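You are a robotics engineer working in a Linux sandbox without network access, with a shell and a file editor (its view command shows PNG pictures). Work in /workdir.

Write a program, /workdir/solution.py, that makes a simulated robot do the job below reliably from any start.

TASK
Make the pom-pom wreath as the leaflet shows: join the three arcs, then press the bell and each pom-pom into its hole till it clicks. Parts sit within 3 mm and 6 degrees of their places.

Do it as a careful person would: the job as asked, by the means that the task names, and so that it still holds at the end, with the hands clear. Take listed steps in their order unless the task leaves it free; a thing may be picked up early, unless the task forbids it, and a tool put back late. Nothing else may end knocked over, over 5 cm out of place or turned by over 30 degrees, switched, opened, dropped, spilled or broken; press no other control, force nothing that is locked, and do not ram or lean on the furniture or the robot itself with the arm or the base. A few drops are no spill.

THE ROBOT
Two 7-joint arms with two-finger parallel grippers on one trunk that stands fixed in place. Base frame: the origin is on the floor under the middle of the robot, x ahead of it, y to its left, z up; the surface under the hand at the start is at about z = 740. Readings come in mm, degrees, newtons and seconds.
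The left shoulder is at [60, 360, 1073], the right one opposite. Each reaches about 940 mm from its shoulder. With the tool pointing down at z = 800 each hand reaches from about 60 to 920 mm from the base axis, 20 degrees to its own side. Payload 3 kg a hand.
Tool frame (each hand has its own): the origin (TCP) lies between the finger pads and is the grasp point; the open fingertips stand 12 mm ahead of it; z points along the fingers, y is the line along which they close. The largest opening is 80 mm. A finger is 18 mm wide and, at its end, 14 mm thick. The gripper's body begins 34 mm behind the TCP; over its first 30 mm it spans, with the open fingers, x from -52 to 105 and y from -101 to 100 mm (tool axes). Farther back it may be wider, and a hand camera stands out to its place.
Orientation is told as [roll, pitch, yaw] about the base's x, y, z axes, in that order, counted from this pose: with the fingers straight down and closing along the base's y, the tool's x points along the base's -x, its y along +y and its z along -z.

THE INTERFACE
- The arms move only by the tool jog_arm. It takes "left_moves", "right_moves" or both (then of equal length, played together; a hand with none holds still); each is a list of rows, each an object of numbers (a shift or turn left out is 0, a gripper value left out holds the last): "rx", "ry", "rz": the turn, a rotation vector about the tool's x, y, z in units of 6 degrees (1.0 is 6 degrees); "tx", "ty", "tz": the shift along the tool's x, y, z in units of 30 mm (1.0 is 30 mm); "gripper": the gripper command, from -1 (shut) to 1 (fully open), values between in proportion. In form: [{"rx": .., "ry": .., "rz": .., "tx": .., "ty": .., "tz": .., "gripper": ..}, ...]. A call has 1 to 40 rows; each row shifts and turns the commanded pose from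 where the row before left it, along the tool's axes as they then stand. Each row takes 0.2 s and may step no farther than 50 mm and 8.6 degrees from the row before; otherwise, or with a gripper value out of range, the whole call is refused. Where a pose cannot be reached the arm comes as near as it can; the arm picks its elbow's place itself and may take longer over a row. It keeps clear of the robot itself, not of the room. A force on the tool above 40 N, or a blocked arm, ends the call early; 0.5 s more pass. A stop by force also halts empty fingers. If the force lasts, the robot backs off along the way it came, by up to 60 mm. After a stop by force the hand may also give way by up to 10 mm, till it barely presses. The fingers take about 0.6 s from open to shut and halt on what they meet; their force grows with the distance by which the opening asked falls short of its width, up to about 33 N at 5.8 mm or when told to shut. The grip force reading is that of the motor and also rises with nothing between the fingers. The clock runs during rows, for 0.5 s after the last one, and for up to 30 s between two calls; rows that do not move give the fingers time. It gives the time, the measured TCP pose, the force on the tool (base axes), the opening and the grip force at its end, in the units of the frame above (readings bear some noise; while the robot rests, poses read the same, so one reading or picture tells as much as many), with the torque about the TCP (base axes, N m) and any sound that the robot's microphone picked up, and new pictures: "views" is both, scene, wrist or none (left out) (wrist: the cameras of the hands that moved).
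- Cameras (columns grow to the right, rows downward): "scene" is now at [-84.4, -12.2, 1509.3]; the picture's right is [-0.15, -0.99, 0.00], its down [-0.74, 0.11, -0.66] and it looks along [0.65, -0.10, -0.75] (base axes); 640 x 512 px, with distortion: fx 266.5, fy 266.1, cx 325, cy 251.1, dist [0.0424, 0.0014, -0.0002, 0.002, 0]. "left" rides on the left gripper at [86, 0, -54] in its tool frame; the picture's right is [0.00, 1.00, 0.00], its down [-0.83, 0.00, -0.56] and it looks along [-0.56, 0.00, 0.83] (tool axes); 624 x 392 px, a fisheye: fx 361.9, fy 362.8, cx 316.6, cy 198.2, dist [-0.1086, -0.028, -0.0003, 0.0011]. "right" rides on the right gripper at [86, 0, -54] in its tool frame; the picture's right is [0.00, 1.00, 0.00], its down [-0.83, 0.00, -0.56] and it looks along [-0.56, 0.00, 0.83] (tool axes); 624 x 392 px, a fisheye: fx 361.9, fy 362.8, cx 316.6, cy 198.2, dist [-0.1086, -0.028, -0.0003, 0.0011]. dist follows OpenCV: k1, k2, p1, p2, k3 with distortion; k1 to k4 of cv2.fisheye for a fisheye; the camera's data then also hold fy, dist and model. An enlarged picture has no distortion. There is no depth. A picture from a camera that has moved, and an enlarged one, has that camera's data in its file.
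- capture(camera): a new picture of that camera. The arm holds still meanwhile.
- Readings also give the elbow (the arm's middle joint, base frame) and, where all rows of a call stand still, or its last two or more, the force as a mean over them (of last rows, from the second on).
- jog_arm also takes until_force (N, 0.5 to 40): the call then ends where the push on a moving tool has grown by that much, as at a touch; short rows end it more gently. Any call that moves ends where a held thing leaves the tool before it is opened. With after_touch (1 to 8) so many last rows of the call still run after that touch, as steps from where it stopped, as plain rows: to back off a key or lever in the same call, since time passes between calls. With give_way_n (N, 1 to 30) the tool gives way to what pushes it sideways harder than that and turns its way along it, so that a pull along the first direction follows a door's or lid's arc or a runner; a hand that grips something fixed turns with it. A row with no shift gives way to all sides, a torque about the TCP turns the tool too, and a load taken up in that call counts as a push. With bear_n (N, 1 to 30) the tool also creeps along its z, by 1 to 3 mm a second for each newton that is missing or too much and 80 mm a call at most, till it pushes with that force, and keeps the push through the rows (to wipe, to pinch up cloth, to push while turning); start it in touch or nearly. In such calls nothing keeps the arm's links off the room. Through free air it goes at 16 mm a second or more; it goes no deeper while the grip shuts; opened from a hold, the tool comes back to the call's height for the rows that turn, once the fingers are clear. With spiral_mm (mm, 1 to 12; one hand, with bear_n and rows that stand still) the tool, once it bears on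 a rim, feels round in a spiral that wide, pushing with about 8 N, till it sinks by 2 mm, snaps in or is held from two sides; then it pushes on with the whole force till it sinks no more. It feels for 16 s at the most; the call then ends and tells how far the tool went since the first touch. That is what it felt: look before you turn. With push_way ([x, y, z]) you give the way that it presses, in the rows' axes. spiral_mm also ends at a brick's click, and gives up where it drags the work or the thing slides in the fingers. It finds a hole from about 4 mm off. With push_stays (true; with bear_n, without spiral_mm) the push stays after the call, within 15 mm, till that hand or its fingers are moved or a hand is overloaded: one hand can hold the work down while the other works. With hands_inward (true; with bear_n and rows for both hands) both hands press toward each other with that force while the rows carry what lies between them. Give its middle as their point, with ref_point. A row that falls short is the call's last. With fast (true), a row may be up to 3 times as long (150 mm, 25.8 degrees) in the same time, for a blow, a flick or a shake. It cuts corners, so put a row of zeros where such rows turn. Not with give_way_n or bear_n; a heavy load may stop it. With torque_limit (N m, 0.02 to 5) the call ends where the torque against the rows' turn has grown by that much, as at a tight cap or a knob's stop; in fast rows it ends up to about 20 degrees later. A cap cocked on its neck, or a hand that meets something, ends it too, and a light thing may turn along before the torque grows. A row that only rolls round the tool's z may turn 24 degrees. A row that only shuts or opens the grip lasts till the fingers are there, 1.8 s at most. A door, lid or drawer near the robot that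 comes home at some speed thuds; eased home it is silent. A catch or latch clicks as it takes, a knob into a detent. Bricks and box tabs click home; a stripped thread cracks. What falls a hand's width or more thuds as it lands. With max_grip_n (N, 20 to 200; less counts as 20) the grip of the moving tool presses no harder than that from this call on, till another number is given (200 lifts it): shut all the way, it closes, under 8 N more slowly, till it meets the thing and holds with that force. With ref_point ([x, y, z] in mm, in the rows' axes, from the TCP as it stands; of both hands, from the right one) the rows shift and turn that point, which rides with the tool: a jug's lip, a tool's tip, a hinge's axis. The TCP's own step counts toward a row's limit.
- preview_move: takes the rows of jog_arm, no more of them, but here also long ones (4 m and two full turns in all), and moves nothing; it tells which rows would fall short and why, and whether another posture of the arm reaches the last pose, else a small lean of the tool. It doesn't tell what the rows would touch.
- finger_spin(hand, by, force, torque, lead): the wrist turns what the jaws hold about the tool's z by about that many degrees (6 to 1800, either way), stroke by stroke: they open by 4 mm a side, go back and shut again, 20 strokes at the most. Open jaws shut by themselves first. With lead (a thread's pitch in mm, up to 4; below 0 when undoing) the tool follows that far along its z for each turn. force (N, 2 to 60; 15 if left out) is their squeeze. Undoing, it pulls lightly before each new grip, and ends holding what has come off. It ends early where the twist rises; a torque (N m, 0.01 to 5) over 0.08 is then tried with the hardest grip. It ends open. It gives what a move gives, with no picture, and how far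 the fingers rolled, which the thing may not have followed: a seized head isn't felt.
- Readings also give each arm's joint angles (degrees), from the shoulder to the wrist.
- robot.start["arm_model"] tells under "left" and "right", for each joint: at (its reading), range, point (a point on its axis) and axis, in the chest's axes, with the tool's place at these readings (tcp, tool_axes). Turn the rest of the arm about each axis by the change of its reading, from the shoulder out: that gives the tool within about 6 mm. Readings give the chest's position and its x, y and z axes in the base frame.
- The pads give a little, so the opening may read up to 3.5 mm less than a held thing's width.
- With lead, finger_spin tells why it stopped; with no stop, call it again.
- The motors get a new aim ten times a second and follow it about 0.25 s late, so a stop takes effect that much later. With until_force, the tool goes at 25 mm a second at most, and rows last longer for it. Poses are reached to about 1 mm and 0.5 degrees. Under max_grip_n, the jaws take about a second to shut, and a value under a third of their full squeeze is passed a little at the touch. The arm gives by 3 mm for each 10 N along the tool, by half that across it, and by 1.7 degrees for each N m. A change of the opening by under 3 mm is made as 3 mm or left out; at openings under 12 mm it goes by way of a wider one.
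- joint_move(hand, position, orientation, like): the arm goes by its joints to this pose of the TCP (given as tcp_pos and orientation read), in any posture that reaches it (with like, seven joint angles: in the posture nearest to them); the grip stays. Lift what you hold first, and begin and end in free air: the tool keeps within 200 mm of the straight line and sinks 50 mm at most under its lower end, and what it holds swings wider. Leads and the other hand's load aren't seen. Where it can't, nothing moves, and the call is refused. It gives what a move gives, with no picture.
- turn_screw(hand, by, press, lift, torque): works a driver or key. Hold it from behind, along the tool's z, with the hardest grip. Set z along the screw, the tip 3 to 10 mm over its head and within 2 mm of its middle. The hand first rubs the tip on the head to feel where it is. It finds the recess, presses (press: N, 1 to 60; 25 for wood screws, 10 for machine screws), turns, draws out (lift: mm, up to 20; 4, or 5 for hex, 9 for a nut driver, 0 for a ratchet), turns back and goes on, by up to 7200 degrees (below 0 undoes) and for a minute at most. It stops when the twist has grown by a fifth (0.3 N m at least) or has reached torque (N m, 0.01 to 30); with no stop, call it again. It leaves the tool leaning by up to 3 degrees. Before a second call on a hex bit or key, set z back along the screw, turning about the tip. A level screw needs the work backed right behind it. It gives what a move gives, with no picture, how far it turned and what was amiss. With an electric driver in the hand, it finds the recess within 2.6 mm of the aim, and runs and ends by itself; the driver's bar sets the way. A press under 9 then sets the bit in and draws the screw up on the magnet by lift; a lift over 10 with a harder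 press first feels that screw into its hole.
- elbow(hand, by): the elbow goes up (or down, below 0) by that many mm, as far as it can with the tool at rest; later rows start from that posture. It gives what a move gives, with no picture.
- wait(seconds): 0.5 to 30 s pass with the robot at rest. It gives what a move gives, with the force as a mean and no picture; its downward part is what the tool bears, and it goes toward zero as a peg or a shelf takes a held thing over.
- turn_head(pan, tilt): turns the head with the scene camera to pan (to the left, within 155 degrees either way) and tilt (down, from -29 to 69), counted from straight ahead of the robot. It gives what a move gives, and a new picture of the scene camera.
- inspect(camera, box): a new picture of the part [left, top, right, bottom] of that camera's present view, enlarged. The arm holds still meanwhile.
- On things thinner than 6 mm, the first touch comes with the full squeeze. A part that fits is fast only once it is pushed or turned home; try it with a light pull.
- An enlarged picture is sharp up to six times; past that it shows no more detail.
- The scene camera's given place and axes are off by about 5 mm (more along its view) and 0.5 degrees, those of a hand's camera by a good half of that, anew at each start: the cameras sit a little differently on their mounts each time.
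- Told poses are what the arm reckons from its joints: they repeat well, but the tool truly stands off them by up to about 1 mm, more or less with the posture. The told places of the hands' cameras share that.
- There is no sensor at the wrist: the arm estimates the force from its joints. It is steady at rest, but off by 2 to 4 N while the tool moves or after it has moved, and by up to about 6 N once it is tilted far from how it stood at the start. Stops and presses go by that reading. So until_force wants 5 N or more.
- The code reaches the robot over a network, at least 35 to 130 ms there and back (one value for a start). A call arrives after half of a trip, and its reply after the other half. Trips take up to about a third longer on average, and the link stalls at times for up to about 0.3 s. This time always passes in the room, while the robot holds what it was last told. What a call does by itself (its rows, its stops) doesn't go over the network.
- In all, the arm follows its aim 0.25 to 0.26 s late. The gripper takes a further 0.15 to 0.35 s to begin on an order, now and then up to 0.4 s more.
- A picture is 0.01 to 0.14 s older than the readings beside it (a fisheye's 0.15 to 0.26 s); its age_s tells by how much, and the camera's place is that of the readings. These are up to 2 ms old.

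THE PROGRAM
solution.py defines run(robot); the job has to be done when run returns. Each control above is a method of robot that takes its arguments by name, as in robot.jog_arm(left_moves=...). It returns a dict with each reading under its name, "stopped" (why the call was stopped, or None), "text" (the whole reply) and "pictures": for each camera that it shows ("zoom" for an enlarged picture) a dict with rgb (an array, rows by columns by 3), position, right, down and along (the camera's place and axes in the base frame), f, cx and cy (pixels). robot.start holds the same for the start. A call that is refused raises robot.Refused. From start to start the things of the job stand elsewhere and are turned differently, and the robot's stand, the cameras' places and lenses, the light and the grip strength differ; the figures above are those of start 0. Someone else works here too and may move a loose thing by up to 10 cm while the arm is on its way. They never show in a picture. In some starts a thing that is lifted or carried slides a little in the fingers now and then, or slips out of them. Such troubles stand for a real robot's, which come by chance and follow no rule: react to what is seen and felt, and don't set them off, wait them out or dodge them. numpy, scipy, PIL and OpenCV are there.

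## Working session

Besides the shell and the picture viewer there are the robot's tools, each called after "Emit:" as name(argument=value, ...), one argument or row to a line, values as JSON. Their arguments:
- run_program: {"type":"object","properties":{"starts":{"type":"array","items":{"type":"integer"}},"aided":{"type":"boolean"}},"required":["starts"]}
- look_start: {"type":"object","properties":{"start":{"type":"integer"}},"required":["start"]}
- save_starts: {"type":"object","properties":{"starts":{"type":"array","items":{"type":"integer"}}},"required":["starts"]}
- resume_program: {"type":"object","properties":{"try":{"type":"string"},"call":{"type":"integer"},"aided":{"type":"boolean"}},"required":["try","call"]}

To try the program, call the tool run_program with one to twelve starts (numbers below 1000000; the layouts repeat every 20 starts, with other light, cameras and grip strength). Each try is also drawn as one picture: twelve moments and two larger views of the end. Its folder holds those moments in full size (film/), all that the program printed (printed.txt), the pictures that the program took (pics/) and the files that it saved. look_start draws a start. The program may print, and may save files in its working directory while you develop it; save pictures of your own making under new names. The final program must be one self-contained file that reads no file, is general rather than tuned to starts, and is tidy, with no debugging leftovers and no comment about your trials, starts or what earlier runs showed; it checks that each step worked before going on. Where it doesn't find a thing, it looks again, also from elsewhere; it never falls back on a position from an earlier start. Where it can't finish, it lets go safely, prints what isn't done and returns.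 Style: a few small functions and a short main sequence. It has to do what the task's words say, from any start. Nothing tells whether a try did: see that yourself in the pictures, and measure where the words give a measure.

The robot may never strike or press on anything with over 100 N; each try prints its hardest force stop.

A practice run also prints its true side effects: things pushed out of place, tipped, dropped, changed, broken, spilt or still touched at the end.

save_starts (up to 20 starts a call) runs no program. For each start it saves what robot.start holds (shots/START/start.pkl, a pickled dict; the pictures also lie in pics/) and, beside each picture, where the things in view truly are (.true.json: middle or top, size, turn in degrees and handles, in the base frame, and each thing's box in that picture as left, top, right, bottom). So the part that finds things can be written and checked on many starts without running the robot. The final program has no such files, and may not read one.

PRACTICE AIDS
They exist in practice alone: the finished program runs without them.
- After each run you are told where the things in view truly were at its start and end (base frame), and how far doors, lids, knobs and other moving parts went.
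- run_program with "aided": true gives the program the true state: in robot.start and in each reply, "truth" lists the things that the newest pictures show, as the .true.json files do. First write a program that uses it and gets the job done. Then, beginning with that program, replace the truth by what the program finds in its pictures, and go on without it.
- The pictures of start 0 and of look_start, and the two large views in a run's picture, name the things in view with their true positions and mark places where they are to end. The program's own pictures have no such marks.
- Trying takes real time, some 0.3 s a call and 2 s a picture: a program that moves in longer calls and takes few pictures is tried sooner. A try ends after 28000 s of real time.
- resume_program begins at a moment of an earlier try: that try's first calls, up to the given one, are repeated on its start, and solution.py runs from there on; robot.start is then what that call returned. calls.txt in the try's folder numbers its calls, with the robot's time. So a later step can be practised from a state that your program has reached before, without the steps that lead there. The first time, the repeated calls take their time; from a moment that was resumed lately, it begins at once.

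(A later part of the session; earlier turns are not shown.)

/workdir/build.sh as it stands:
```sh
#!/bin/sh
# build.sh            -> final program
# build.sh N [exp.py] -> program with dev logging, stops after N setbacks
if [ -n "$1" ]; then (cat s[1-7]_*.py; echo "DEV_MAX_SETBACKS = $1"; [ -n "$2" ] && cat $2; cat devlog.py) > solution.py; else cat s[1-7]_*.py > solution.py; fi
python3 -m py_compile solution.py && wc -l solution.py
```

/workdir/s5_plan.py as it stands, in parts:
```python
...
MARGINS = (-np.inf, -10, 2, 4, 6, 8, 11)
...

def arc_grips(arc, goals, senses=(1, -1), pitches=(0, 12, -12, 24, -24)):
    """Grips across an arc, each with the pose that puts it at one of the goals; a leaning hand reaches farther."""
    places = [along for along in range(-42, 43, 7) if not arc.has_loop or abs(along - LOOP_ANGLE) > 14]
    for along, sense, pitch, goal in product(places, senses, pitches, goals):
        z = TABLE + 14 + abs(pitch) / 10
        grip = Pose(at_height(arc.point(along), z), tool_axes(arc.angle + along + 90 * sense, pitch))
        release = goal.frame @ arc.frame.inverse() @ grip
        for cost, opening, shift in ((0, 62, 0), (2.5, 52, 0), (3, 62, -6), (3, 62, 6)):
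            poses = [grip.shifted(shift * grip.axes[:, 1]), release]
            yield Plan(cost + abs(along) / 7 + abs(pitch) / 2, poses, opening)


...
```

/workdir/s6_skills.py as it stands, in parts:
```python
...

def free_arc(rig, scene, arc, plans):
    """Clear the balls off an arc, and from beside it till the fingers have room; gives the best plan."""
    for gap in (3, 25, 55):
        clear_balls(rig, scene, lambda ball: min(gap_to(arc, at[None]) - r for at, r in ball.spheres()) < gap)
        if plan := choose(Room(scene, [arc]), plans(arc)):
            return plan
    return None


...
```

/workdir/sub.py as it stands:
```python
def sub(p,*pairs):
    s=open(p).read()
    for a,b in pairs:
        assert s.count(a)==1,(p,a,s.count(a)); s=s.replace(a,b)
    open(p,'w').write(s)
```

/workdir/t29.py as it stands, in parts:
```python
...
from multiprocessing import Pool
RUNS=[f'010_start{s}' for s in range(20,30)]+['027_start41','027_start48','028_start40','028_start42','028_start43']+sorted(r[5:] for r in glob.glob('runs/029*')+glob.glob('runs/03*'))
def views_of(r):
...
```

```bash
cd /workdir && python3 - <<'E'
from sub import sub
sub('s5_plan.py',('pitches=(0, 12, -12, 24, -24)):','pitches=(0, 12, -12, 24, -24), least_margin=2):'),
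('abs(pitch) / 2, poses, opening)','abs(pitch) / 2, poses, opening, least_margin)'))
sub('s6_skills.py',('''    free_arc(rig, scene, arc, plans)
    plan, held''','''    if free_arc(rig, scene, arc, plans) is None:
        plans = partial(plans, least_margin=MARGINS[1])
    plan, held'''))
E
python3 t41.py - 169 153; sed -i "s/glob.glob('runs\/03\*'))/glob.glob('runs\/03*'))/" t29.py; python3 - <<'E'
import os; os.chdir('/workdir')
from t29 import *
for r in Pool(2).map(one,[r for r in RUNS if not os.path.exists(f'v/fused_{r}.npz')]): print(*r,end='; ')
E
time python3 t32.py > v/t32_new.txt; grep -vE '^[0-9]+ .* loops 1 blocks 2 lost \[\]' v/t32_new.txt; tail -12 v/t32_new.txt
```

```text
153 1 2 [(0, 'there is no room to take hold of an arc'), (0, 'there is no room to take hold of an arc'), (0, 'there is no room to take hold of an arc')] False
grasps [ 1.  11.5 22. ] secs 4.0
030_start52 12; 030_start53 12; 030_start54 12; 030_start55 12; 030_start56 12; 030_start57 12; 030_start58 12; 030_start59 12;   n red [749. -38. 760.]
  true  8 white [ 662. -483.  761.] seen 4 ev 118 True [0.4 2.9 1.2 5.7]
28 16s sure 11 ggppggpppgpp arcs [2. 4. 3.] loops 0 blocks 2 lost []
  n red [749. -41. 760.]
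48 17s sure 12 ggppgppppppp arcs [3. 2. 5.] loops 0 blocks 2 lost []
  true  0 bell [ 710. -316.  758.] seen 1 ev 90 True [0.]
  n bell [ 710. -316.  758.]
  true  8 white [ 649. -534.  761.] seen 4 ev 60 True [0.7 2.5 4.6 0.6]
  true  9 white [ 684. -466.  760.] seen 4 ev 60 True [0.1 0.6 1.  5.8]
  true  11 white [ 789. -264.  762.] seen 4 ev 2 False [0.8 0.4 0.9 4.9]
  n white [ 671. -338.  760.]
51 19s sure 11 ggggggggpgpg arcs [4. 2. 5.] loops 1 blocks 2 lost []
  true  9 white [ 684. -466.  760.] seen 4 ev 60 True [0.1 0.6 1.  5.8]
52 18s sure 12 ggggggpppppg arcs [5. 3. 2.] loops 1 blocks 2 lost []
53 18s sure 10 gpgppgpppggg arcs [1. 3. 2.] loops 1 blocks 2 lost []
  true  11 white [ 789. -264.  762.] seen 4 ev 2 False [0.8 0.4 0.9 4.9]
54 19s sure 10 gggpgggpgppg arcs [3. 1. 2.] loops 1 blocks 2 lost []
55 18s sure 11 ggpppgppggpg arcs [1. 0. 3.] loops 1 blocks 2 lost []
56 18s sure 12 gpggpgppggpg arcs [3. 4. 2.] loops 1 blocks 2 lost []
57 18s sure 12 gggpggpppgpp arcs [1. 3. 3.] loops 1 blocks 2 lost []
58 18s sure 11 gpggggppppgg arcs [2. 3. 2.] loops 1 blocks 2 lost []
59 18s sure 12 gpppggpngppg arcs [3. 1. 3.] loops 1 blocks 2 lost []
  n white [ 671. -338.  760.]
real	4m56.486s
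user	9m10.497s
sys	0m14.180s
```

```bash
cd /workdir && ./build.sh 20
```

```text
1740 solution.py
```

Emit:
run_program(
  starts=[73,79,60,61,62,63,64,65,66,67,68,69],
  aided=false,
)

```text
start 73: the program ran to its end; ended at 1081 s after 549 calls; force stops 0; side effects: none; picture: runs/031_start73/film.png
truly, at the start (base frame, mm): hanger arc middle [783.0, -5.0, 746.0], turned 92.0 degrees; wreath arc middle [538.0, -1.0, 746.0], turned 101.0 degrees; wreath arc middle [663.0, -228.0, 746.0], turned -167.0 degrees; big white pom-pom middle [843.0, 296.0, 760.0], turned 51.0 degrees; wreath bell middle [731.0, -478.0, 758.0], turned 33.0 degrees; big white pom-pom middle [742.0, -104.0, 760.0], turned -161.0 degrees; big green pom-pom middle [654.0, -258.0, 772.0], turned 148.0 degrees; big white pom-pom middle [796.0, -263.0, 757.0], turned -102.0 degrees; big red pom-pom middle [575.0, 48.0, 763.0], turned -48.0 degrees; big white pom-pom middle [654.0, 327.0, 760.0], turned -162.0 degrees; big green pom-pom middle [688.0, 41.0, 760.0], turned 41.0 degrees; big white pom-pom middle [810.0, -400.0, 760.0], turned 37.0 degrees; big red pom-pom middle [817.0, -336.0, 760.0], turned 1.0 degrees; big white pom-pom middle [536.0, -435.0, 760.0], turned 121.0 degrees; big green pom-pom middle [551.0, 118.0, 760.0], turned 90.0 degrees; pom-pom block middle [685.0, -368.0, 751.0], turned -90.0 degrees
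truly, at the end (base frame, mm): hanger arc middle [408.0, 37.0, 746.0], turned 61.0 degrees; wreath arc middle [477.0, -71.0, 746.0], turned -179.0 degrees; wreath arc middle [536.0, 34.0, 746.0], turned -59.0 degrees; big white pom-pom middle [538.0, 62.0, 768.0], turned 146.0 degrees; wreath bell middle [413.0, 60.0, 765.0], turned -151.0 degrees; big white pom-pom middle [499.0, -86.0, 768.0], turned 31.0 degrees; big green pom-pom middle [497.0, 84.0, 768.0], turned -27.0 degrees; big white pom-pom middle [452.0, 84.0, 768.0], turned 60.0 degrees; big red pom-pom middle [454.0, -87.0, 768.0], turned -91.0 degrees; big white pom-pom middle [414.0, -64.0, 768.0], turned 133.0 degrees; big green pom-pom middle [539.0, -63.0, 768.0], turned 46.0 degrees; big white pom-pom middle [561.0, -23.0, 768.0], turned -91.0 degrees; big red pom-pom middle [561.0, 22.0, 768.0], turned -80.0 degrees; big white pom-pom middle [391.0, 20.0, 768.0], turned -104.0 degrees; big green pom-pom middle [391.0, -25.0, 768.0], turned 126.0 degrees; mitten arm middle [485.0, 570.0, 784.0], turned -90.0 degrees
Setback: the arm was stopped: stopped in row 8 (left hand): the force on the tool changed by as much as was asked; the commanded pose now lies on the row's line, as far along as the tool got.
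Setback: the arm was stopped: stopped in row 10 (right hand): the held thing left the tool; the commanded pose is now the measured one.
The wreath is made.
time 1081.3 misses 1

start 79: the program ran to its end; ended at 821 s after 444 calls; force stops 1, the hardest at 40 N; side effects: none; picture: runs/031_start79/film.png
truly, at the start (base frame, mm): hanger arc middle [710.0, -102.0, 746.0], turned -76.0 degrees; wreath arc middle [535.0, 13.0, 746.0], turned -72.0 degrees; wreath arc middle [634.0, -276.0, 746.0], turned -178.0 degrees; big white pom-pom middle [794.0, -16.0, 757.0], turned -79.0 degrees; wreath bell middle [617.0, -520.0, 758.0], turned 20.0 degrees; big white pom-pom middle [716.0, 51.0, 760.0], turned 139.0 degrees; big green pom-pom middle [511.0, -440.0, 760.0], turned 50.0 degrees; big white pom-pom middle [493.0, -374.0, 760.0], turned 106.0 degrees; big red pom-pom middle [519.0, 129.0, 760.0], turned 179.0 degrees; big white pom-pom middle [703.0, 127.0, 761.0], turned -134.0 degrees; big green pom-pom middle [493.0, -98.0, 760.0], turned -33.0 degrees; big white pom-pom middle [665.0, -341.0, 760.0], turned -65.0 degrees; big red pom-pom middle [795.0, -495.0, 760.0], turned 60.0 degrees; big white pom-pom middle [788.0, -424.0, 760.0], turned -156.0 degrees; big green pom-pom middle [836.0, 200.0, 759.0], turned -41.0 degrees; pom-pom block middle [645.0, -420.0, 751.0], turned -90.0 degrees
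truly, at the end (base frame, mm): hanger arc middle [364.0, 19.0, 746.0], turned 59.0 degrees; wreath arc middle [431.0, -90.0, 746.0], turned 180.0 degrees; wreath arc middle [492.0, 14.0, 746.0], turned -60.0 degrees; big white pom-pom middle [410.0, 64.0, 768.0], turned -61.0 degrees; wreath bell middle [370.0, 42.0, 765.0], turned -117.0 degrees; big white pom-pom middle [368.0, -82.0, 768.0], turned 133.0 degrees; big green pom-pom middle [494.0, -83.0, 768.0], turned -150.0 degrees; big white pom-pom middle [347.0, 3.0, 768.0], turned -105.0 degrees; big red pom-pom middle [408.0, -106.0, 768.0], turned 163.0 degrees; big white pom-pom middle [494.0, 41.0, 768.0], turned 150.0 degrees; big green pom-pom middle [346.0, -42.0, 768.0], turned 102.0 degrees; big white pom-pom middle [517.0, -44.0, 769.0], turned -32.0 degrees; big red pom-pom middle [517.0, 2.0, 768.0], turned -75.0 degrees; big white pom-pom middle [453.0, -106.0, 768.0], turned -178.0 degrees; big green pom-pom middle [455.0, 64.0, 768.0], turned -179.0 degrees; mitten arm middle [435.0, 520.0, 784.0], turned -90.0 degrees
The wreath is made.
time 820.6 misses 2

start 60: the program ran to its end; ended at 954 s after 507 calls; force stops 0; side effects: none; picture: runs/031_start60/film.png
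truly, at the start (base frame, mm): hanger arc middle [728.0, -17.0, 746.0], turned -73.0 degrees; wreath arc middle [468.0, -3.0, 746.0], turned 3.0 degrees; wreath arc middle [648.0, -185.0, 746.0], turned -179.0 degrees; big white pom-pom middle [539.0, 131.0, 760.0], turned -111.0 degrees; wreath bell middle [669.0, -192.0, 770.0], turned 21.0 degrees; big white pom-pom middle [743.0, 109.0, 760.0], turned 103.0 degrees; big green pom-pom middle [809.0, -313.0, 760.0], turned -179.0 degrees; big white pom-pom middle [767.0, -227.0, 760.0], turned -42.0 degrees; big red pom-pom middle [815.0, 50.0, 757.0], turned -101.0 degrees; big white pom-pom middle [887.0, 324.0, 757.0], turned 143.0 degrees; big green pom-pom middle [665.0, -14.0, 760.0], turned -37.0 degrees; big white pom-pom middle [566.0, -433.0, 760.0], turned -121.0 degrees; big red pom-pom middle [682.0, -241.0, 757.0], turned 106.0 degrees; big white pom-pom middle [798.0, -401.0, 760.0], turned -160.0 degrees; big green pom-pom middle [634.0, -80.0, 760.0], turned -160.0 degrees; pom-pom block middle [656.0, -329.0, 751.0], turned -91.0 degrees
truly, at the end (base frame, mm): hanger arc middle [432.0, -142.0, 746.0], turned 179.0 degrees; wreath arc middle [494.0, -30.0, 746.0], turned -61.0 degrees; wreath arc middle [374.0, -27.0, 746.0], turned 59.0 degrees; big white pom-pom middle [454.0, -148.0, 768.0], turned -166.0 degrees; wreath bell middle [409.0, -148.0, 766.0], turned -31.0 degrees; big white pom-pom middle [518.0, -88.0, 768.0], turned 74.0 degrees; big green pom-pom middle [348.0, -85.0, 769.0], turned -63.0 degrees; big white pom-pom middle [349.0, -39.0, 768.0], turned -105.0 degrees; big red pom-pom middle [372.0, 0.0, 768.0], turned -122.0 degrees; big white pom-pom middle [370.0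, -125.0, 768.0], turned -61.0 degrees; big green pom-pom middle [457.0, 21.0, 768.0], turned -16.0 degrees; big white pom-pom middle [412.0, 22.0, 768.0], turned 115.0 degrees; big red pom-pom middle [519.0, -42.0, 768.0], turned -34.0 degrees; big white pom-pom middle [497.0, -2.0, 768.0], turned -46.0 degrees; big green pom-pom middle [495.0, -127.0, 768.0], turned -136.0 degrees; turned post middle [633.0, -527.0, 825.0], turned -90.0 degrees
Setback: the peg of a red pom-pom cannot be reached.
The wreath is made.
time 954.3 misses 4

start 61: the program ran to its end; ended at 1022 s after 551 calls; force stops 0; side effects: none; picture: runs/031_start61/film.png
truly, at the start (base frame, mm): hanger arc middle [676.0, -109.0, 746.0], turned -75.0 degrees; wreath arc middle [531.0, 29.0, 746.0], turned 21.0 degrees; wreath arc middle [600.0, -281.0, 746.0], turned 175.0 degrees; big white pom-pom middle [620.0, 111.0, 760.0], turned 162.0 degrees; wreath bell middle [628.0, -533.0, 758.0], turned 123.0 degrees; big white pom-pom middle [425.0, -45.0, 760.0], turned 72.0 degrees; big green pom-pom middle [538.0, -556.0, 760.0], turned -151.0 degrees; big white pom-pom middle [436.0, -292.0, 760.0], turned -159.0 degrees; big red pom-pom middle [749.0, -45.0, 757.0], turned 64.0 degrees; big white pom-pom middle [626.0, -33.0, 772.0], turned 103.0 degrees; big green pom-pom middle [350.0, 96.0, 757.0], turned 76.0 degrees; big white pom-pom middle [752.0, -479.0, 760.0], turned -17.0 degrees; big red pom-pom middle [721.0, -402.0, 760.0], turned 13.0 degrees; big white pom-pom middle [649.0, -296.0, 772.0], turned 21.0 degrees; big green pom-pom middle [556.0, -145.0, 760.0], turned -118.0 degrees; pom-pom block middle [513.0, 174.0, 751.0], turned -71.0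 degrees
truly, at the end (base frame, mm): hanger arc middle [414.0, -166.0, 746.0], turned 179.0 degrees; wreath arc middle [475.0, -53.0, 746.0], turned -61.0 degrees; wreath arc middle [355.0, -51.0, 746.0], turned 59.0 degrees; big white pom-pom middle [330.0, -62.0, 768.0], turned 88.0 degrees; wreath bell middle [391.0, -172.0, 766.0], turned 59.0 degrees; big white pom-pom middle [499.0, -110.0, 768.0], turned 73.0 degrees; big green pom-pom middle [329.0, -108.0, 768.0], turned -61.0 degrees; big white pom-pom middle [436.0, -173.0, 768.0], turned -167.0 degrees; big red pom-pom middle [353.0, -24.0, 768.0], turned 87.0 degrees; big white pom-pom middle [478.0, -26.0, 768.0], turned -31.0 degrees; big green pom-pom middle [439.0, -2.0, 768.0], turned 180.0 degrees; big white pom-pom middle [393.0, -2.0, 768.0], turned -144.0 degrees; big red pom-pom middle [500.0, -65.0, 768.0], turned -76.0 degrees; big white pom-pom middle [352.0, -149.0, 768.0], turned -60.0 degrees; big green pom-pom middle [476.0, -151.0, 768.0], turned -141.0 degrees; tall fir tree middle [490.0, 520.0, 798.0], turned -90.0 degrees
Setback: the bell is not where it was seen.
The wreath is made.
time 1021.6 misses 5

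start 62: the program ran to its end; ended at 973 s after 523 calls; force stops 0; side effects: none; picture: runs/031_start62/film.png
truly, at the start (base frame, mm): hanger arc middle [671.0, -9.0, 746.0], turned 1.0 degrees; wreath arc middle [599.0, 152.0, 746.0], turned -4.0 degrees; wreath arc middle [584.0, -126.0, 746.0], turned -178.0 degrees; big white pom-pom middle [370.0, 274.0, 757.0], turned -161.0 degrees; wreath bell middle [725.0, -345.0, 758.0], turned 148.0 degrees; big white pom-pom middle [519.0, -17.0, 757.0], turned 108.0 degrees; big green pom-pom middle [563.0, -384.0, 760.0], turned 165.0 degrees; big white pom-pom middle [668.0, -185.0, 761.0], turned 140.0 degrees; big red pom-pom middle [722.0, 189.0, 760.0], turned 34.0 degrees; big white pom-pom middle [621.0, 174.0, 772.0], turned -3.0 degrees; big green pom-pom middle [573.0, 57.0, 757.0], turned 14.0 degrees; big white pom-pom middle [733.0, -280.0, 760.0], turned 36.0 degrees; big red pom-pom middle [453.0, -157.0, 760.0], turned 171.0 degrees; big white pom-pom middle [598.0, -183.0, 757.0], turned 115.0 degrees; big green pom-pom middle [546.0, 425.0, 760.0], turned -23.0 degrees; pom-pom block middle [492.0, 299.0, 751.0], turned -95.0 degrees
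truly, at the end (base frame, mm): hanger arc middle [480.0, 41.0, 746.0], turned -58.0 degrees; wreath arc middle [352.0, 32.0, 746.0], turned 62.0 degrees; wreath arc middle [415.0, -69.0, 746.0], turned -178.0 degrees; big white pom-pom middle [387.0, 84.0, 768.0], turned 62.0 degrees; wreath bell middle [498.0, 25.0, 765.0], turned -75.0 degrees; big white pom-pom middle [438.0, -84.0, 769.0], turned 48.0 degrees; big green pom-pom middle [329.0, -26.0, 768.0], turned -78.0 degrees; big white pom-pom middle [327.0, 19.0, 768.0], turned -118.0 degrees; big red pom-pom middle [393.0, -86.0, 768.0], turned 163.0 degrees; big white pom-pom middle [473.0, 64.0, 768.0], turned 125.0 degrees; big green pom-pom middle [433.0, 85.0, 768.0], turned 66.0 degrees; big white pom-pom middle [353.0, -64.0, 768.0], turned -59.0 degrees; big red pom-pom middle [349.0, 60.0, 768.0], turned -134.0 degrees; big white pom-pom middle [499.0, -21.0, 768.0], turned -124.0 degrees; big green pom-pom middle [477.0, -60.0, 769.0], turned 32.0 degrees; turned post middle [583.0, -477.0, 825.0], turned -90.0 degrees
The wreath is made.
time 972.6 misses 2

start 63: the program ran to its end; ended at 1085 s after 564 calls; force stops 0; side effects: none; picture: runs/031_start63/film.png
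truly, at the start (base frame, mm): hanger arc middle [672.0, -16.0, 746.0], turned -50.0 degrees; wreath arc middle [413.0, -30.0, 746.0], turned -19.0 degrees; wreath arc middle [584.0, -226.0, 746.0], turned -178.0 degrees; big white pom-pom middle [465.0, 94.0, 760.0], turned -149.0 degrees; wreath bell middle [709.0, -316.0, 763.0], turned 31.0 degrees; big white pom-pom middle [595.0, -109.0, 760.0], turned -125.0 degrees; big green pom-pom middle [706.0, -274.0, 760.0], turned -80.0 degrees; big white pom-pom middle [745.0, -238.0, 760.0], turned -159.0 degrees; big red pom-pom middle [730.0, 275.0, 760.0], turned -7.0 degrees; big white pom-pom middle [766.0, 184.0, 760.0], turned -100.0 degrees; big green pom-pom middle [561.0, 360.0, 760.0], turned -81.0 degrees; big white pom-pom middle [721.0, -426.0, 760.0], turned 10.0 degrees; big red pom-pom middle [439.0, -306.0, 760.0], turned -123.0 degrees; big white pom-pom middle [560.0, -259.0, 772.0], turned -28.0 degrees; big green pom-pom middle [375.0, -136.0, 757.0], turned 70.0 degrees; pom-pom block middle [579.0, 224.0, 751.0], turned -85.0 degrees
truly, at the end (base frame, mm): hanger arc middle [585.0, 40.0, 746.0], turned -60.0 degrees; wreath arc middle [457.0, 35.0, 746.0], turned 60.0 degrees; wreath arc middle [517.0, -69.0, 746.0], turned -180.0 degrees; big white pom-pom middle [540.0, -84.0, 768.0], turned 6.0 degrees; wreath bell middle [602.0, 23.0, 766.0], turned 29.0 degrees; big white pom-pom middle [455.0, -62.0, 768.0], turned -31.0 degrees; big green pom-pom middle [580.0, -62.0, 768.0], turned 57.0 degrees; big white pom-pom middle [432.0, 23.0, 768.0], turned -106.0 degrees; big red pom-pom middle [495.0, -85.0, 768.0], turned 166.0 degrees; big white pom-pom middle [601.0, -23.0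, 768.0], turned 60.0 degrees; big green pom-pom middle [541.0, 85.0, 768.0], turned -28.0 degrees; big white pom-pom middle [494.0, 86.0, 768.0], turned -164.0 degrees; big red pom-pom middle [455.0, 62.0, 768.0], turned -143.0 degrees; big white pom-pom middle [580.0, 62.0, 768.0], turned -59.0 degrees; big green pom-pom middle [432.0, -23.0, 768.0], turned 159.0 degrees; tall fir tree middle [490.0, 570.0, 798.0], turned -90.0 degrees
Setback: the arm was stopped: stopped in row 8 (right hand): the force on the tool changed by as much as was asked; the commanded pose now lies on the row's line, as far along as the tool got.
Setback: the arm was stopped: stopped in row 8 (right hand): the force on the tool changed by as much as was asked; the commanded pose now lies on the row's line, as far along as the tool got.
Setback: the bell is not where it was seen.
The wreath is made.
time 1084.9 misses 8

start 64: the program ran to its end; ended at 925 s after 493 calls; force stops 0; side effects: none; picture: runs/031_start64/film.png
truly, at the start (base frame, mm): hanger arc middle [656.0, -89.0, 746.0], turned -55.0 degrees; wreath arc middle [510.0, -7.0, 746.0], turned 22.0 degrees; wreath arc middle [669.0, -281.0, 746.0], turned 176.0 degrees; big white pom-pom middle [450.0, -35.0, 772.0], turned 115.0 degrees; wreath bell middle [594.0, -314.0, 758.0], turned -40.0 degrees; big white pom-pom middle [538.0, -44.0, 760.0], turned 17.0 degrees; big green pom-pom middle [489.0, -533.0, 760.0], turned 153.0 degrees; big white pom-pom middle [724.0, -508.0, 760.0], turned 77.0 degrees; big red pom-pom middle [573.0, 289.0, 757.0], turned 74.0 degrees; big white pom-pom middle [588.0, 24.0, 772.0], turned -79.0 degrees; big green pom-pom middle [599.0, 316.0,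 760.0], turned 69.0 degrees; big white pom-pom middle [655.0, -531.0, 760.0], turned 8.0 degrees; big red pom-pom middle [766.0, -411.0, 760.0], turned -96.0 degrees; big white pom-pom middle [463.0, -396.0, 760.0], turned 179.0 degrees; big green pom-pom middle [673.0, -160.0, 772.0], turned -149.0 degrees; pom-pom block middle [595.0, -420.0, 751.0], turned -90.0 degrees
truly, at the end (base frame, mm): hanger arc middle [346.0, -4.0, 746.0], turned 60.0 degrees; wreath arc middle [414.0, -111.0, 746.0], turned -179.0 degrees; wreath arc middle [474.0, -7.0, 746.0], turned -60.0 degrees; big white pom-pom middle [499.0, -65.0, 769.0], turned -120.0 degrees; wreath bell middle [351.0, 19.0, 766.0], turned -110.0 degrees; big white pom-pom middle [352.0, -105.0, 768.0], turned -29.0 degrees; big green pom-pom middle [477.0, -104.0, 768.0], turned -134.0 degrees; big white pom-pom middle [476.0, 20.0, 768.0], turned -45.0 degrees; big red pom-pom middle [392.0, -128.0, 768.0], turned -165.0 degrees; big white pom-pom middle [437.0, -126.0, 768.0], turned 11.0 degrees; big green pom-pom middle [329.0, -66.0, 768.0], turned 86.0 degrees; big white pom-pom middle [390.0, 42.0, 768.0], turned -175.0 degrees; big red pom-pom middle [499.0, -19.0, 768.0], turned -63.0 degrees; big white pom-pom middle [329.0, -20.0, 768.0], turned -93.0 degrees; big green pom-pom middle [436.0, 43.0, 768.0], turned -13.0 degrees; tall fir tree middle [490.0, 520.0, 798.0], turned -90.0 degrees
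The wreath is made.
time 924.8 misses 8

start 65: the program ran to its end; ended at 992 s after 533 calls; force stops 0; side effects: none; picture: runs/031_start65/film.png
truly, at the start (base frame, mm): hanger arc middle [666.0, -111.0, 746.0], turned -74.0 degrees; wreath arc middle [553.0, 12.0, 746.0], turned 3.0 degrees; wreath arc middle [571.0, -285.0, 746.0], turned -173.0 degrees; big white pom-pom middle [761.0, 78.0, 757.0], turned 123.0 degrees; wreath bell middle [703.0, -426.0, 760.0], turned -22.0 degrees; big white pom-pom middle [551.0, -76.0, 757.0], turned 44.0 degrees; big green pom-pom middle [740.0, -480.0, 760.0], turned -11.0 degrees; big white pom-pom middle [446.0, -365.0, 760.0], turned -142.0 degrees; big red pom-pom middle [541.0, 261.0, 760.0], turned 157.0 degrees; big white pom-pom middle [666.0, 257.0, 760.0], turned 28.0 degrees; big green pom-pom middle [469.0, 66.0, 760.0], turned -168.0 degrees; big white pom-pom middle [632.0, -569.0, 757.0], turned 37.0 degrees; big red pom-pom middle [544.0, -551.0, 760.0], turned -144.0 degrees; big white pom-pom middle [744.0, -323.0, 760.0], turned -42.0 degrees; big green pom-pom middle [750.0, 31.0, 760.0], turned -141.0 degrees; pom-pom block middle [579.0, 156.0, 751.0], turned -89.0 degrees
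truly, at the end (base frame, mm): hanger arc middle [346.0, -61.0, 746.0], turned 59.0 degrees; wreath arc middle [474.0, -68.0, 746.0], turned -61.0 degrees; wreath arc middle [413.0, -171.0, 746.0], turned 179.0 degrees; big white pom-pom middle [392.0, -16.0, 768.0], turned 175.0 degrees; wreath bell middle [352.0, -38.0, 765.0], turned -152.0 degrees; big white pom-pom middle [476.0, -40.0, 768.0], turned 33.0 degrees; big green pom-pom middle [475.0, -165.0, 768.0], turned -151.0 degrees; big white pom-pom middle [329.0, -78.0, 768.0], turned -108.0 degrees; big red pom-pom middle [390.0, -187.0, 768.0], turned 163.0 degrees; big white pom-pom middle [350.0, -163.0, 768.0], turned 134.0 degrees; big green pom-pom middle [328.0, -123.0, 768.0], turned -78.0 degrees; big white pom-pom middle [499.0, -125.0, 769.0], turned 59.0 degrees; big red pom-pom middle [499.0, -80.0, 768.0], turned -59.0 degrees; big white pom-pom middle [435.0, -187.0, 768.0], turned 178.0 degrees; big green pom-pom middle [437.0, -17.0, 768.0], turned -166.0 degrees; tall fir tree middle [490.0, 520.0, 798.0], turned -90.0 degrees
The wreath is made.
time 991.6 misses 1

start 66: the program ran to its end; ended at 924 s after 494 calls; force stops 0; side effects: none; picture: runs/031_start66/film.png
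truly, at the start (base frame, mm): hanger arc middle [637.0, -77.0, 746.0], turned -164.0 degrees; wreath arc middle [622.0, 76.0, 746.0], turned 0.0 degrees; wreath arc middle [584.0, -226.0, 746.0], turned -178.0 degrees; big white pom-pom middle [442.0, 277.0, 760.0], turned 136.0 degrees; wreath bell middle [663.0, -292.0, 754.0], turned 44.0 degrees; big white pom-pom middle [746.0, 115.0, 760.0], turned -77.0 degrees; big green pom-pom middle [460.0, -241.0, 760.0], turned -134.0 degrees; big white pom-pom middle [467.0, -361.0, 760.0], turned 176.0 degrees; big red pom-pom middle [523.0, 318.0, 760.0], turned -171.0 degrees; big white pom-pom middle [759.0, 240.0, 760.0], turned 144.0 degrees; big green pom-pom middle [680.0, 53.0, 772.0], turned 109.0 degrees; big white pom-pom middle [657.0, -484.0, 760.0], turned -173.0 degrees; big red pom-pom middle [738.0, -271.0, 760.0], turned 107.0 degrees; big white pom-pom middle [734.0, -459.0, 760.0], turned 156.0 degrees; big green pom-pom middle [469.0, -101.0, 760.0], turned 27.0 degrees; pom-pom block middle [595.0, 210.0, 751.0], turned -90.0 degrees
truly, at the end (base frame, mm): hanger arc middle [345.0, 37.0, 746.0], turned 61.0 degrees; wreath arc middle [415.0, -70.0, 746.0], turned -179.0 degrees; wreath arc middle [473.0, 35.0, 746.0], turned -59.0 degrees; big white pom-pom middle [328.0, 21.0, 768.0], turned 75.0 degrees; wreath bell middle [350.0, 60.0, 765.0], turned -96.0 degrees; big white pom-pom middle [389.0, 84.0, 768.0], turned 10.0 degrees; big green pom-pom middle [329.0, -25.0, 768.0], turned -76.0 degrees; big white pom-pom middle [352.0, -64.0, 768.0], turned -46.0 degrees; big red pom-pom middle [392.0, -86.0, 768.0], turned 164.0 degrees; big white pom-pom middle [499.0, -22.0, 768.0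], turned 74.0 degrees; big green pom-pom middle [476.0, -62.0, 768.0], turned 31.0 degrees; big white pom-pom middle [475.0, 62.0, 768.0], turned -51.0 degrees; big red pom-pom middle [498.0, 23.0, 768.0], turned -63.0 degrees; big white pom-pom middle [437.0, -86.0, 768.0], turned -166.0 degrees; big green pom-pom middle [435.0, 85.0, 768.0], turned 89.0 degrees; tall fir tree middle [490.0, 570.0, 798.0], turned -90.0 degrees
Setback: the fingers shut to 0 mm, not to 40.
The wreath is made.
time 923.9 misses 1

start 67: the program ran to its end; ended at 1135 s after 575 calls; force stops 0; side effects: none; picture: runs/031_start67/film.png
truly, at the start (base frame, mm): hanger arc middle [692.0, 148.0, 746.0], turned -74.0 degrees; wreath arc middle [511.0, 142.0, 746.0], turned 74.0 degrees; wreath arc middle [583.0, -27.0, 746.0], turned -179.0 degrees; big white pom-pom middle [645.0, 338.0, 760.0], turned 44.0 degrees; wreath bell middle [741.0, -239.0, 758.0], turned 141.0 degrees; big white pom-pom middle [739.0, 173.0, 757.0], turned 29.0 degrees; big green pom-pom middle [566.0, -278.0, 760.0], turned 61.0 degrees; big white pom-pom middle [605.0, -78.0, 764.0], turned -88.0 degrees; big red pom-pom middle [590.0, 507.0, 760.0], turned -30.0 degrees; big white pom-pom middle [694.0, 258.0, 760.0], turned 154.0 degrees; big green pom-pom middle [619.0, 193.0, 763.0], turned -23.0 degrees; big white pom-pom middle [444.0, -196.0, 760.0], turned -4.0 degrees; big red pom-pom middle [485.0, -283.0, 760.0], turned 161.0 degrees; big white pom-pom middle [744.0, -81.0, 760.0], turned 94.0 degrees; big green pom-pom middle [457.0, 467.0, 760.0], turned -5.0 degrees; turned post middle [583.0, -377.0, 825.0], turned -90.0 degrees
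truly, at the end (base frame, mm): hanger arc middle [346.0, 63.0, 746.0], turned 57.0 degrees; wreath arc middle [474.0, 52.0, 746.0], turned -62.0 degrees; wreath arc middle [409.0, -49.0, 746.0], turned 177.0 degrees; big white pom-pom middle [477.0, 80.0, 768.0], turned 148.0 degrees; wreath bell middle [353.0, 85.0, 766.0], turned -44.0 degrees; big white pom-pom middle [496.0, -6.0, 768.0], turned 59.0 degrees; big green pom-pom middle [439.0, 104.0, 768.0], turned -6.0 degrees; big white pom-pom middle [431.0, -66.0, 768.0], turned -151.0 degrees; big red pom-pom middle [498.0, 40.0, 768.0], turned 89.0 degrees; big white pom-pom middle [347.0, -39.0, 768.0], turned 133.0 degrees; big green pom-pom middle [327.0, 2.0, 768.0], turned -33.0 degrees; big white pom-pom middle [329.0, 46.0, 768.0], turned -96.0 degrees; big red pom-pom middle [386.0, -64.0, 768.0], turned -19.0 degrees; big white pom-pom middle [393.0, 106.0, 768.0], turned -153.0 degrees; big green pom-pom middle [472.0, -45.0, 768.0], turned 42.0 degrees; turned post middle [583.0, -377.0, 825.0], turned -90.0 degrees
Setback: the arc has slid in the fingers.
Setback: the bell is not where it was seen.
Setback: the arm was stopped: stopped in row 5 (right hand): the held thing left the tool; the commanded pose is now the measured one.
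Setback: the arm was stopped: stopped in row 5 (left hand): the held thing left the tool; the commanded pose is now the measured one.
The wreath is made.
time 1135.1 misses 1

start 68: the program ran to its end; ended at 915 s after 477 calls; force stops 0; side effects: none; picture: runs/031_start68/film.png
truly, at the start (base frame, mm): hanger arc middle [677.0, 132.0, 746.0], turned -74.0 degrees; wreath arc middle [404.0, 168.0, 746.0], turned -145.0 degrees; wreath arc middle [574.0, -37.0, 746.0], turned 5.0 degrees; big white pom-pom middle [613.0, 277.0, 760.0], turned -179.0 degrees; wreath bell middle [473.0, -256.0, 758.0], turned -162.0 degrees; big white pom-pom middle [464.0, 406.0, 760.0], turned -126.0 degrees; big green pom-pom middle [658.0, -265.0, 760.0], turned 165.0 degrees; big white pom-pom middle [458.0, -39.0, 760.0], turned 179.0 degrees; big red pom-pom middle [756.0, 443.0, 760.0], turned -94.0 degrees; big white pom-pom middle [526.0, 210.0, 763.0], turned -26.0 degrees; big green pom-pom middle [711.0, 80.0, 772.0], turned -123.0 degrees; big white pom-pom middle [725.0, -271.0, 760.0], turned 34.0 degrees; big red pom-pom middle [612.0, -77.0, 757.0], turned 124.0 degrees; big white pom-pom middle [539.0, -34.0, 772.0], turned 83.0 degrees; big green pom-pom middle [534.0, 514.0, 760.0], turned 139.0 degrees; turned post middle [583.0, -377.0, 825.0], turned -90.0 degrees
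truly, at the end (base frame, mm): hanger arc middle [417.0, 2.0, 746.0], turned 179.0 degrees; wreath arc middle [479.0, 114.0, 746.0], turned -61.0 degrees; wreath arc middle [359.0, 116.0, 746.0], turned 59.0 degrees; big white pom-pom middle [397.0, 166.0, 768.0], turned 14.0 degrees; wreath bell middle [394.0, -4.0, 765.0], turned -73.0 degrees; big white pom-pom middle [503.0, 56.0, 768.0], turned 75.0 degrees; big green pom-pom middle [442.0, 165.0, 768.0], turned 0.0 degrees; big white pom-pom middle [439.0, -5.0, 768.0], turned 0.0 degrees; big red pom-pom middle [357.0, 144.0, 768.0], turned 44.0 degrees; big white pom-pom middle [481.0, 142.0, 768.0], turned 149.0 degrees; big green pom-pom middle [480.0, 17.0, 768.0], turned 57.0 degrees; big white pom-pom middle [334.0, 104.0, 768.0], turned -104.0 degrees; big red pom-pom middle [503.0, 102.0, 768.0], turned 178.0 degrees; big white pom-pom middle [355.0, 19.0, 768.0], turned 119.0 degrees; big green pom-pom middle [333.0, 59.0, 768.0], turned 104.0 degrees; turned post middle [583.0, -377.0, 825.0], turned -90.0 degrees
Setback: it is not clear which arc has the loop.
The wreath is made.
time 914.9 misses 2

start 69: the program ran to its end; ended at 1107 s after 589 calls; force stops 0; side effects: none; picture: runs/031_start69/film.png
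truly, at the start (base frame, mm): hanger arc middle [631.0, -33.0, 746.0], turned -2.0 degrees; wreath arc middle [490.0, 115.0, 746.0], turned 7.0 degrees; wreath arc middle [548.0, -180.0, 746.0], turned -176.0 degrees; big white pom-pom middle [488.0, 171.0, 759.0], turned -152.0 degrees; wreath bell middle [653.0, -224.0, 754.0], turned -64.0 degrees; big white pom-pom middle [421.0, 159.0, 760.0], turned 176.0 degrees; big green pom-pom middle [550.0, -237.0, 757.0], turned 111.0 degrees; big white pom-pom middle [480.0, -432.0, 760.0], turned 21.0 degrees; big red pom-pom middle [579.0, -61.0, 772.0], turned 54.0 degrees; big white pom-pom middle [614.0, 166.0, 762.0], turned -75.0 degrees; big green pom-pom middle [697.0, 76.0, 758.0], turned 19.0 degrees; big white pom-pom middle [596.0, -451.0, 760.0], turned -93.0 degrees; big red pom-pom middle [439.0, -353.0, 760.0], turned 42.0 degrees; big white pom-pom middle [727.0, -313.0, 760.0], turned 99.0 degrees; big green pom-pom middle [688.0, 108.0, 760.0], turned -37.0 degrees; pom-pom block middle [558.0, 248.0, 751.0], turned -97.0 degrees
truly, at the end (base frame, mm): hanger arc middle [481.0, -63.0, 746.0], turned -121.0 degrees; wreath arc middle [415.0, 47.0, 746.0], turned -1.0 degrees; wreath arc middle [353.0, -56.0, 746.0], turned 119.0 degrees; big white pom-pom middle [498.0, -47.0, 768.0], turned 57.0 degrees; wreath bell middle [475.0, -86.0, 766.0], turned 59.0 degrees; big white pom-pom middle [477.0, 39.0, 768.0], turned 144.0 degrees; big green pom-pom middle [499.0, -1.0, 768.0], turned -61.0 degrees; big white pom-pom middle [351.0, -84.0, 768.0], turned -41.0 degrees; big red pom-pom middle [439.0, 62.0, 769.0], turned -23.0 degrees; big white pom-pom middle [393.0, 63.0, 768.0], turned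 1.0 degrees; big green pom-pom middle [389.0, -107.0, 768.0], turned 29.0 degrees; big white pom-pom middle [434.0, -109.0, 768.0], turned 22.0 degrees; big red pom-pom middle [329.0, -44.0, 768.0], turned -90.0 degrees; big white pom-pom middle [330.0, 2.0, 768.0], turned -110.0 degrees; big green pom-pom middle [353.0, 41.0, 768.0], turned 59.0 degrees; turned post middle [583.0, -527.0, 825.0], turned -90.0 degrees
Setback: the peg of a green pom-pom cannot be reached.
The wreath is made.
time 1107.2 misses 2
```

```bash
cd /workdir && ls && wc -l s?_*.py && cat build.sh && grep -n 'limit' runs/031_start79/log.txt | head
```

```text
__pycache__
build.sh
camlib.py
dev.py
devlog.py
devrun.py
e1.py
e2.py
e3.py
exp.py
exp_survey.py
lib0.py
lib1.py
mont.py
pics
pl.sh
resume.py
runs
s1_base.py
s2_survey.py
s3_close.py
s4_rig.py
s5_plan.py
s6_skills.py
s7_main.py
shots
solution.py
start0
sub.py
t1.py
t10.py
t11.py
t12.py
t13.py
t14.py
t15.py
t16.py
t17.py
t18.py
t19.py
t2.py
t20.py
t21.py
t22.py
t23.py
t24.py
t25.py
t26.py
t27.py
t28.py
t29.py
t3.py
t30.py
t31.py
t32.py
t33.py
t34.py
t35.py
t36.py
t37.py
t38.py
t39.py
t4.py
t40.py
t41.py
t5.py
t6.py
t7.py
t8.py
t9.py
truth.py
v
  307 s1_base.py
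  284 s2_survey.py
  229 s3_close.py
  122 s4_rig.py
  209 s5_plan.py
  396 s6_skills.py
   63 s7_main.py
 1610 total
#!/bin/sh
# build.sh            -> final program
# build.sh N [exp.py] -> program with dev logging, stops after N setbacks
if [ -n "$1" ]; then (cat s[1-7]_*.py; echo "DEV_MAX_SETBACKS = $1"; [ -n "$2" ] && cat $2; cat devlog.py) > solution.py; else cat s[1-7]_*.py > solution.py; fi
python3 -m py_compile solution.py && wc -l solution.py
20: 123.0 c49    jog join_arc right [ 430.5 -108.1  752.6]  F [0.3, -1.4, 2.0] w 62.4 ['stopped in row 1 (right hand): the force on the tool passed its limit at 40 N (the readings are from after the stop); the commanded pose is now the me']
```

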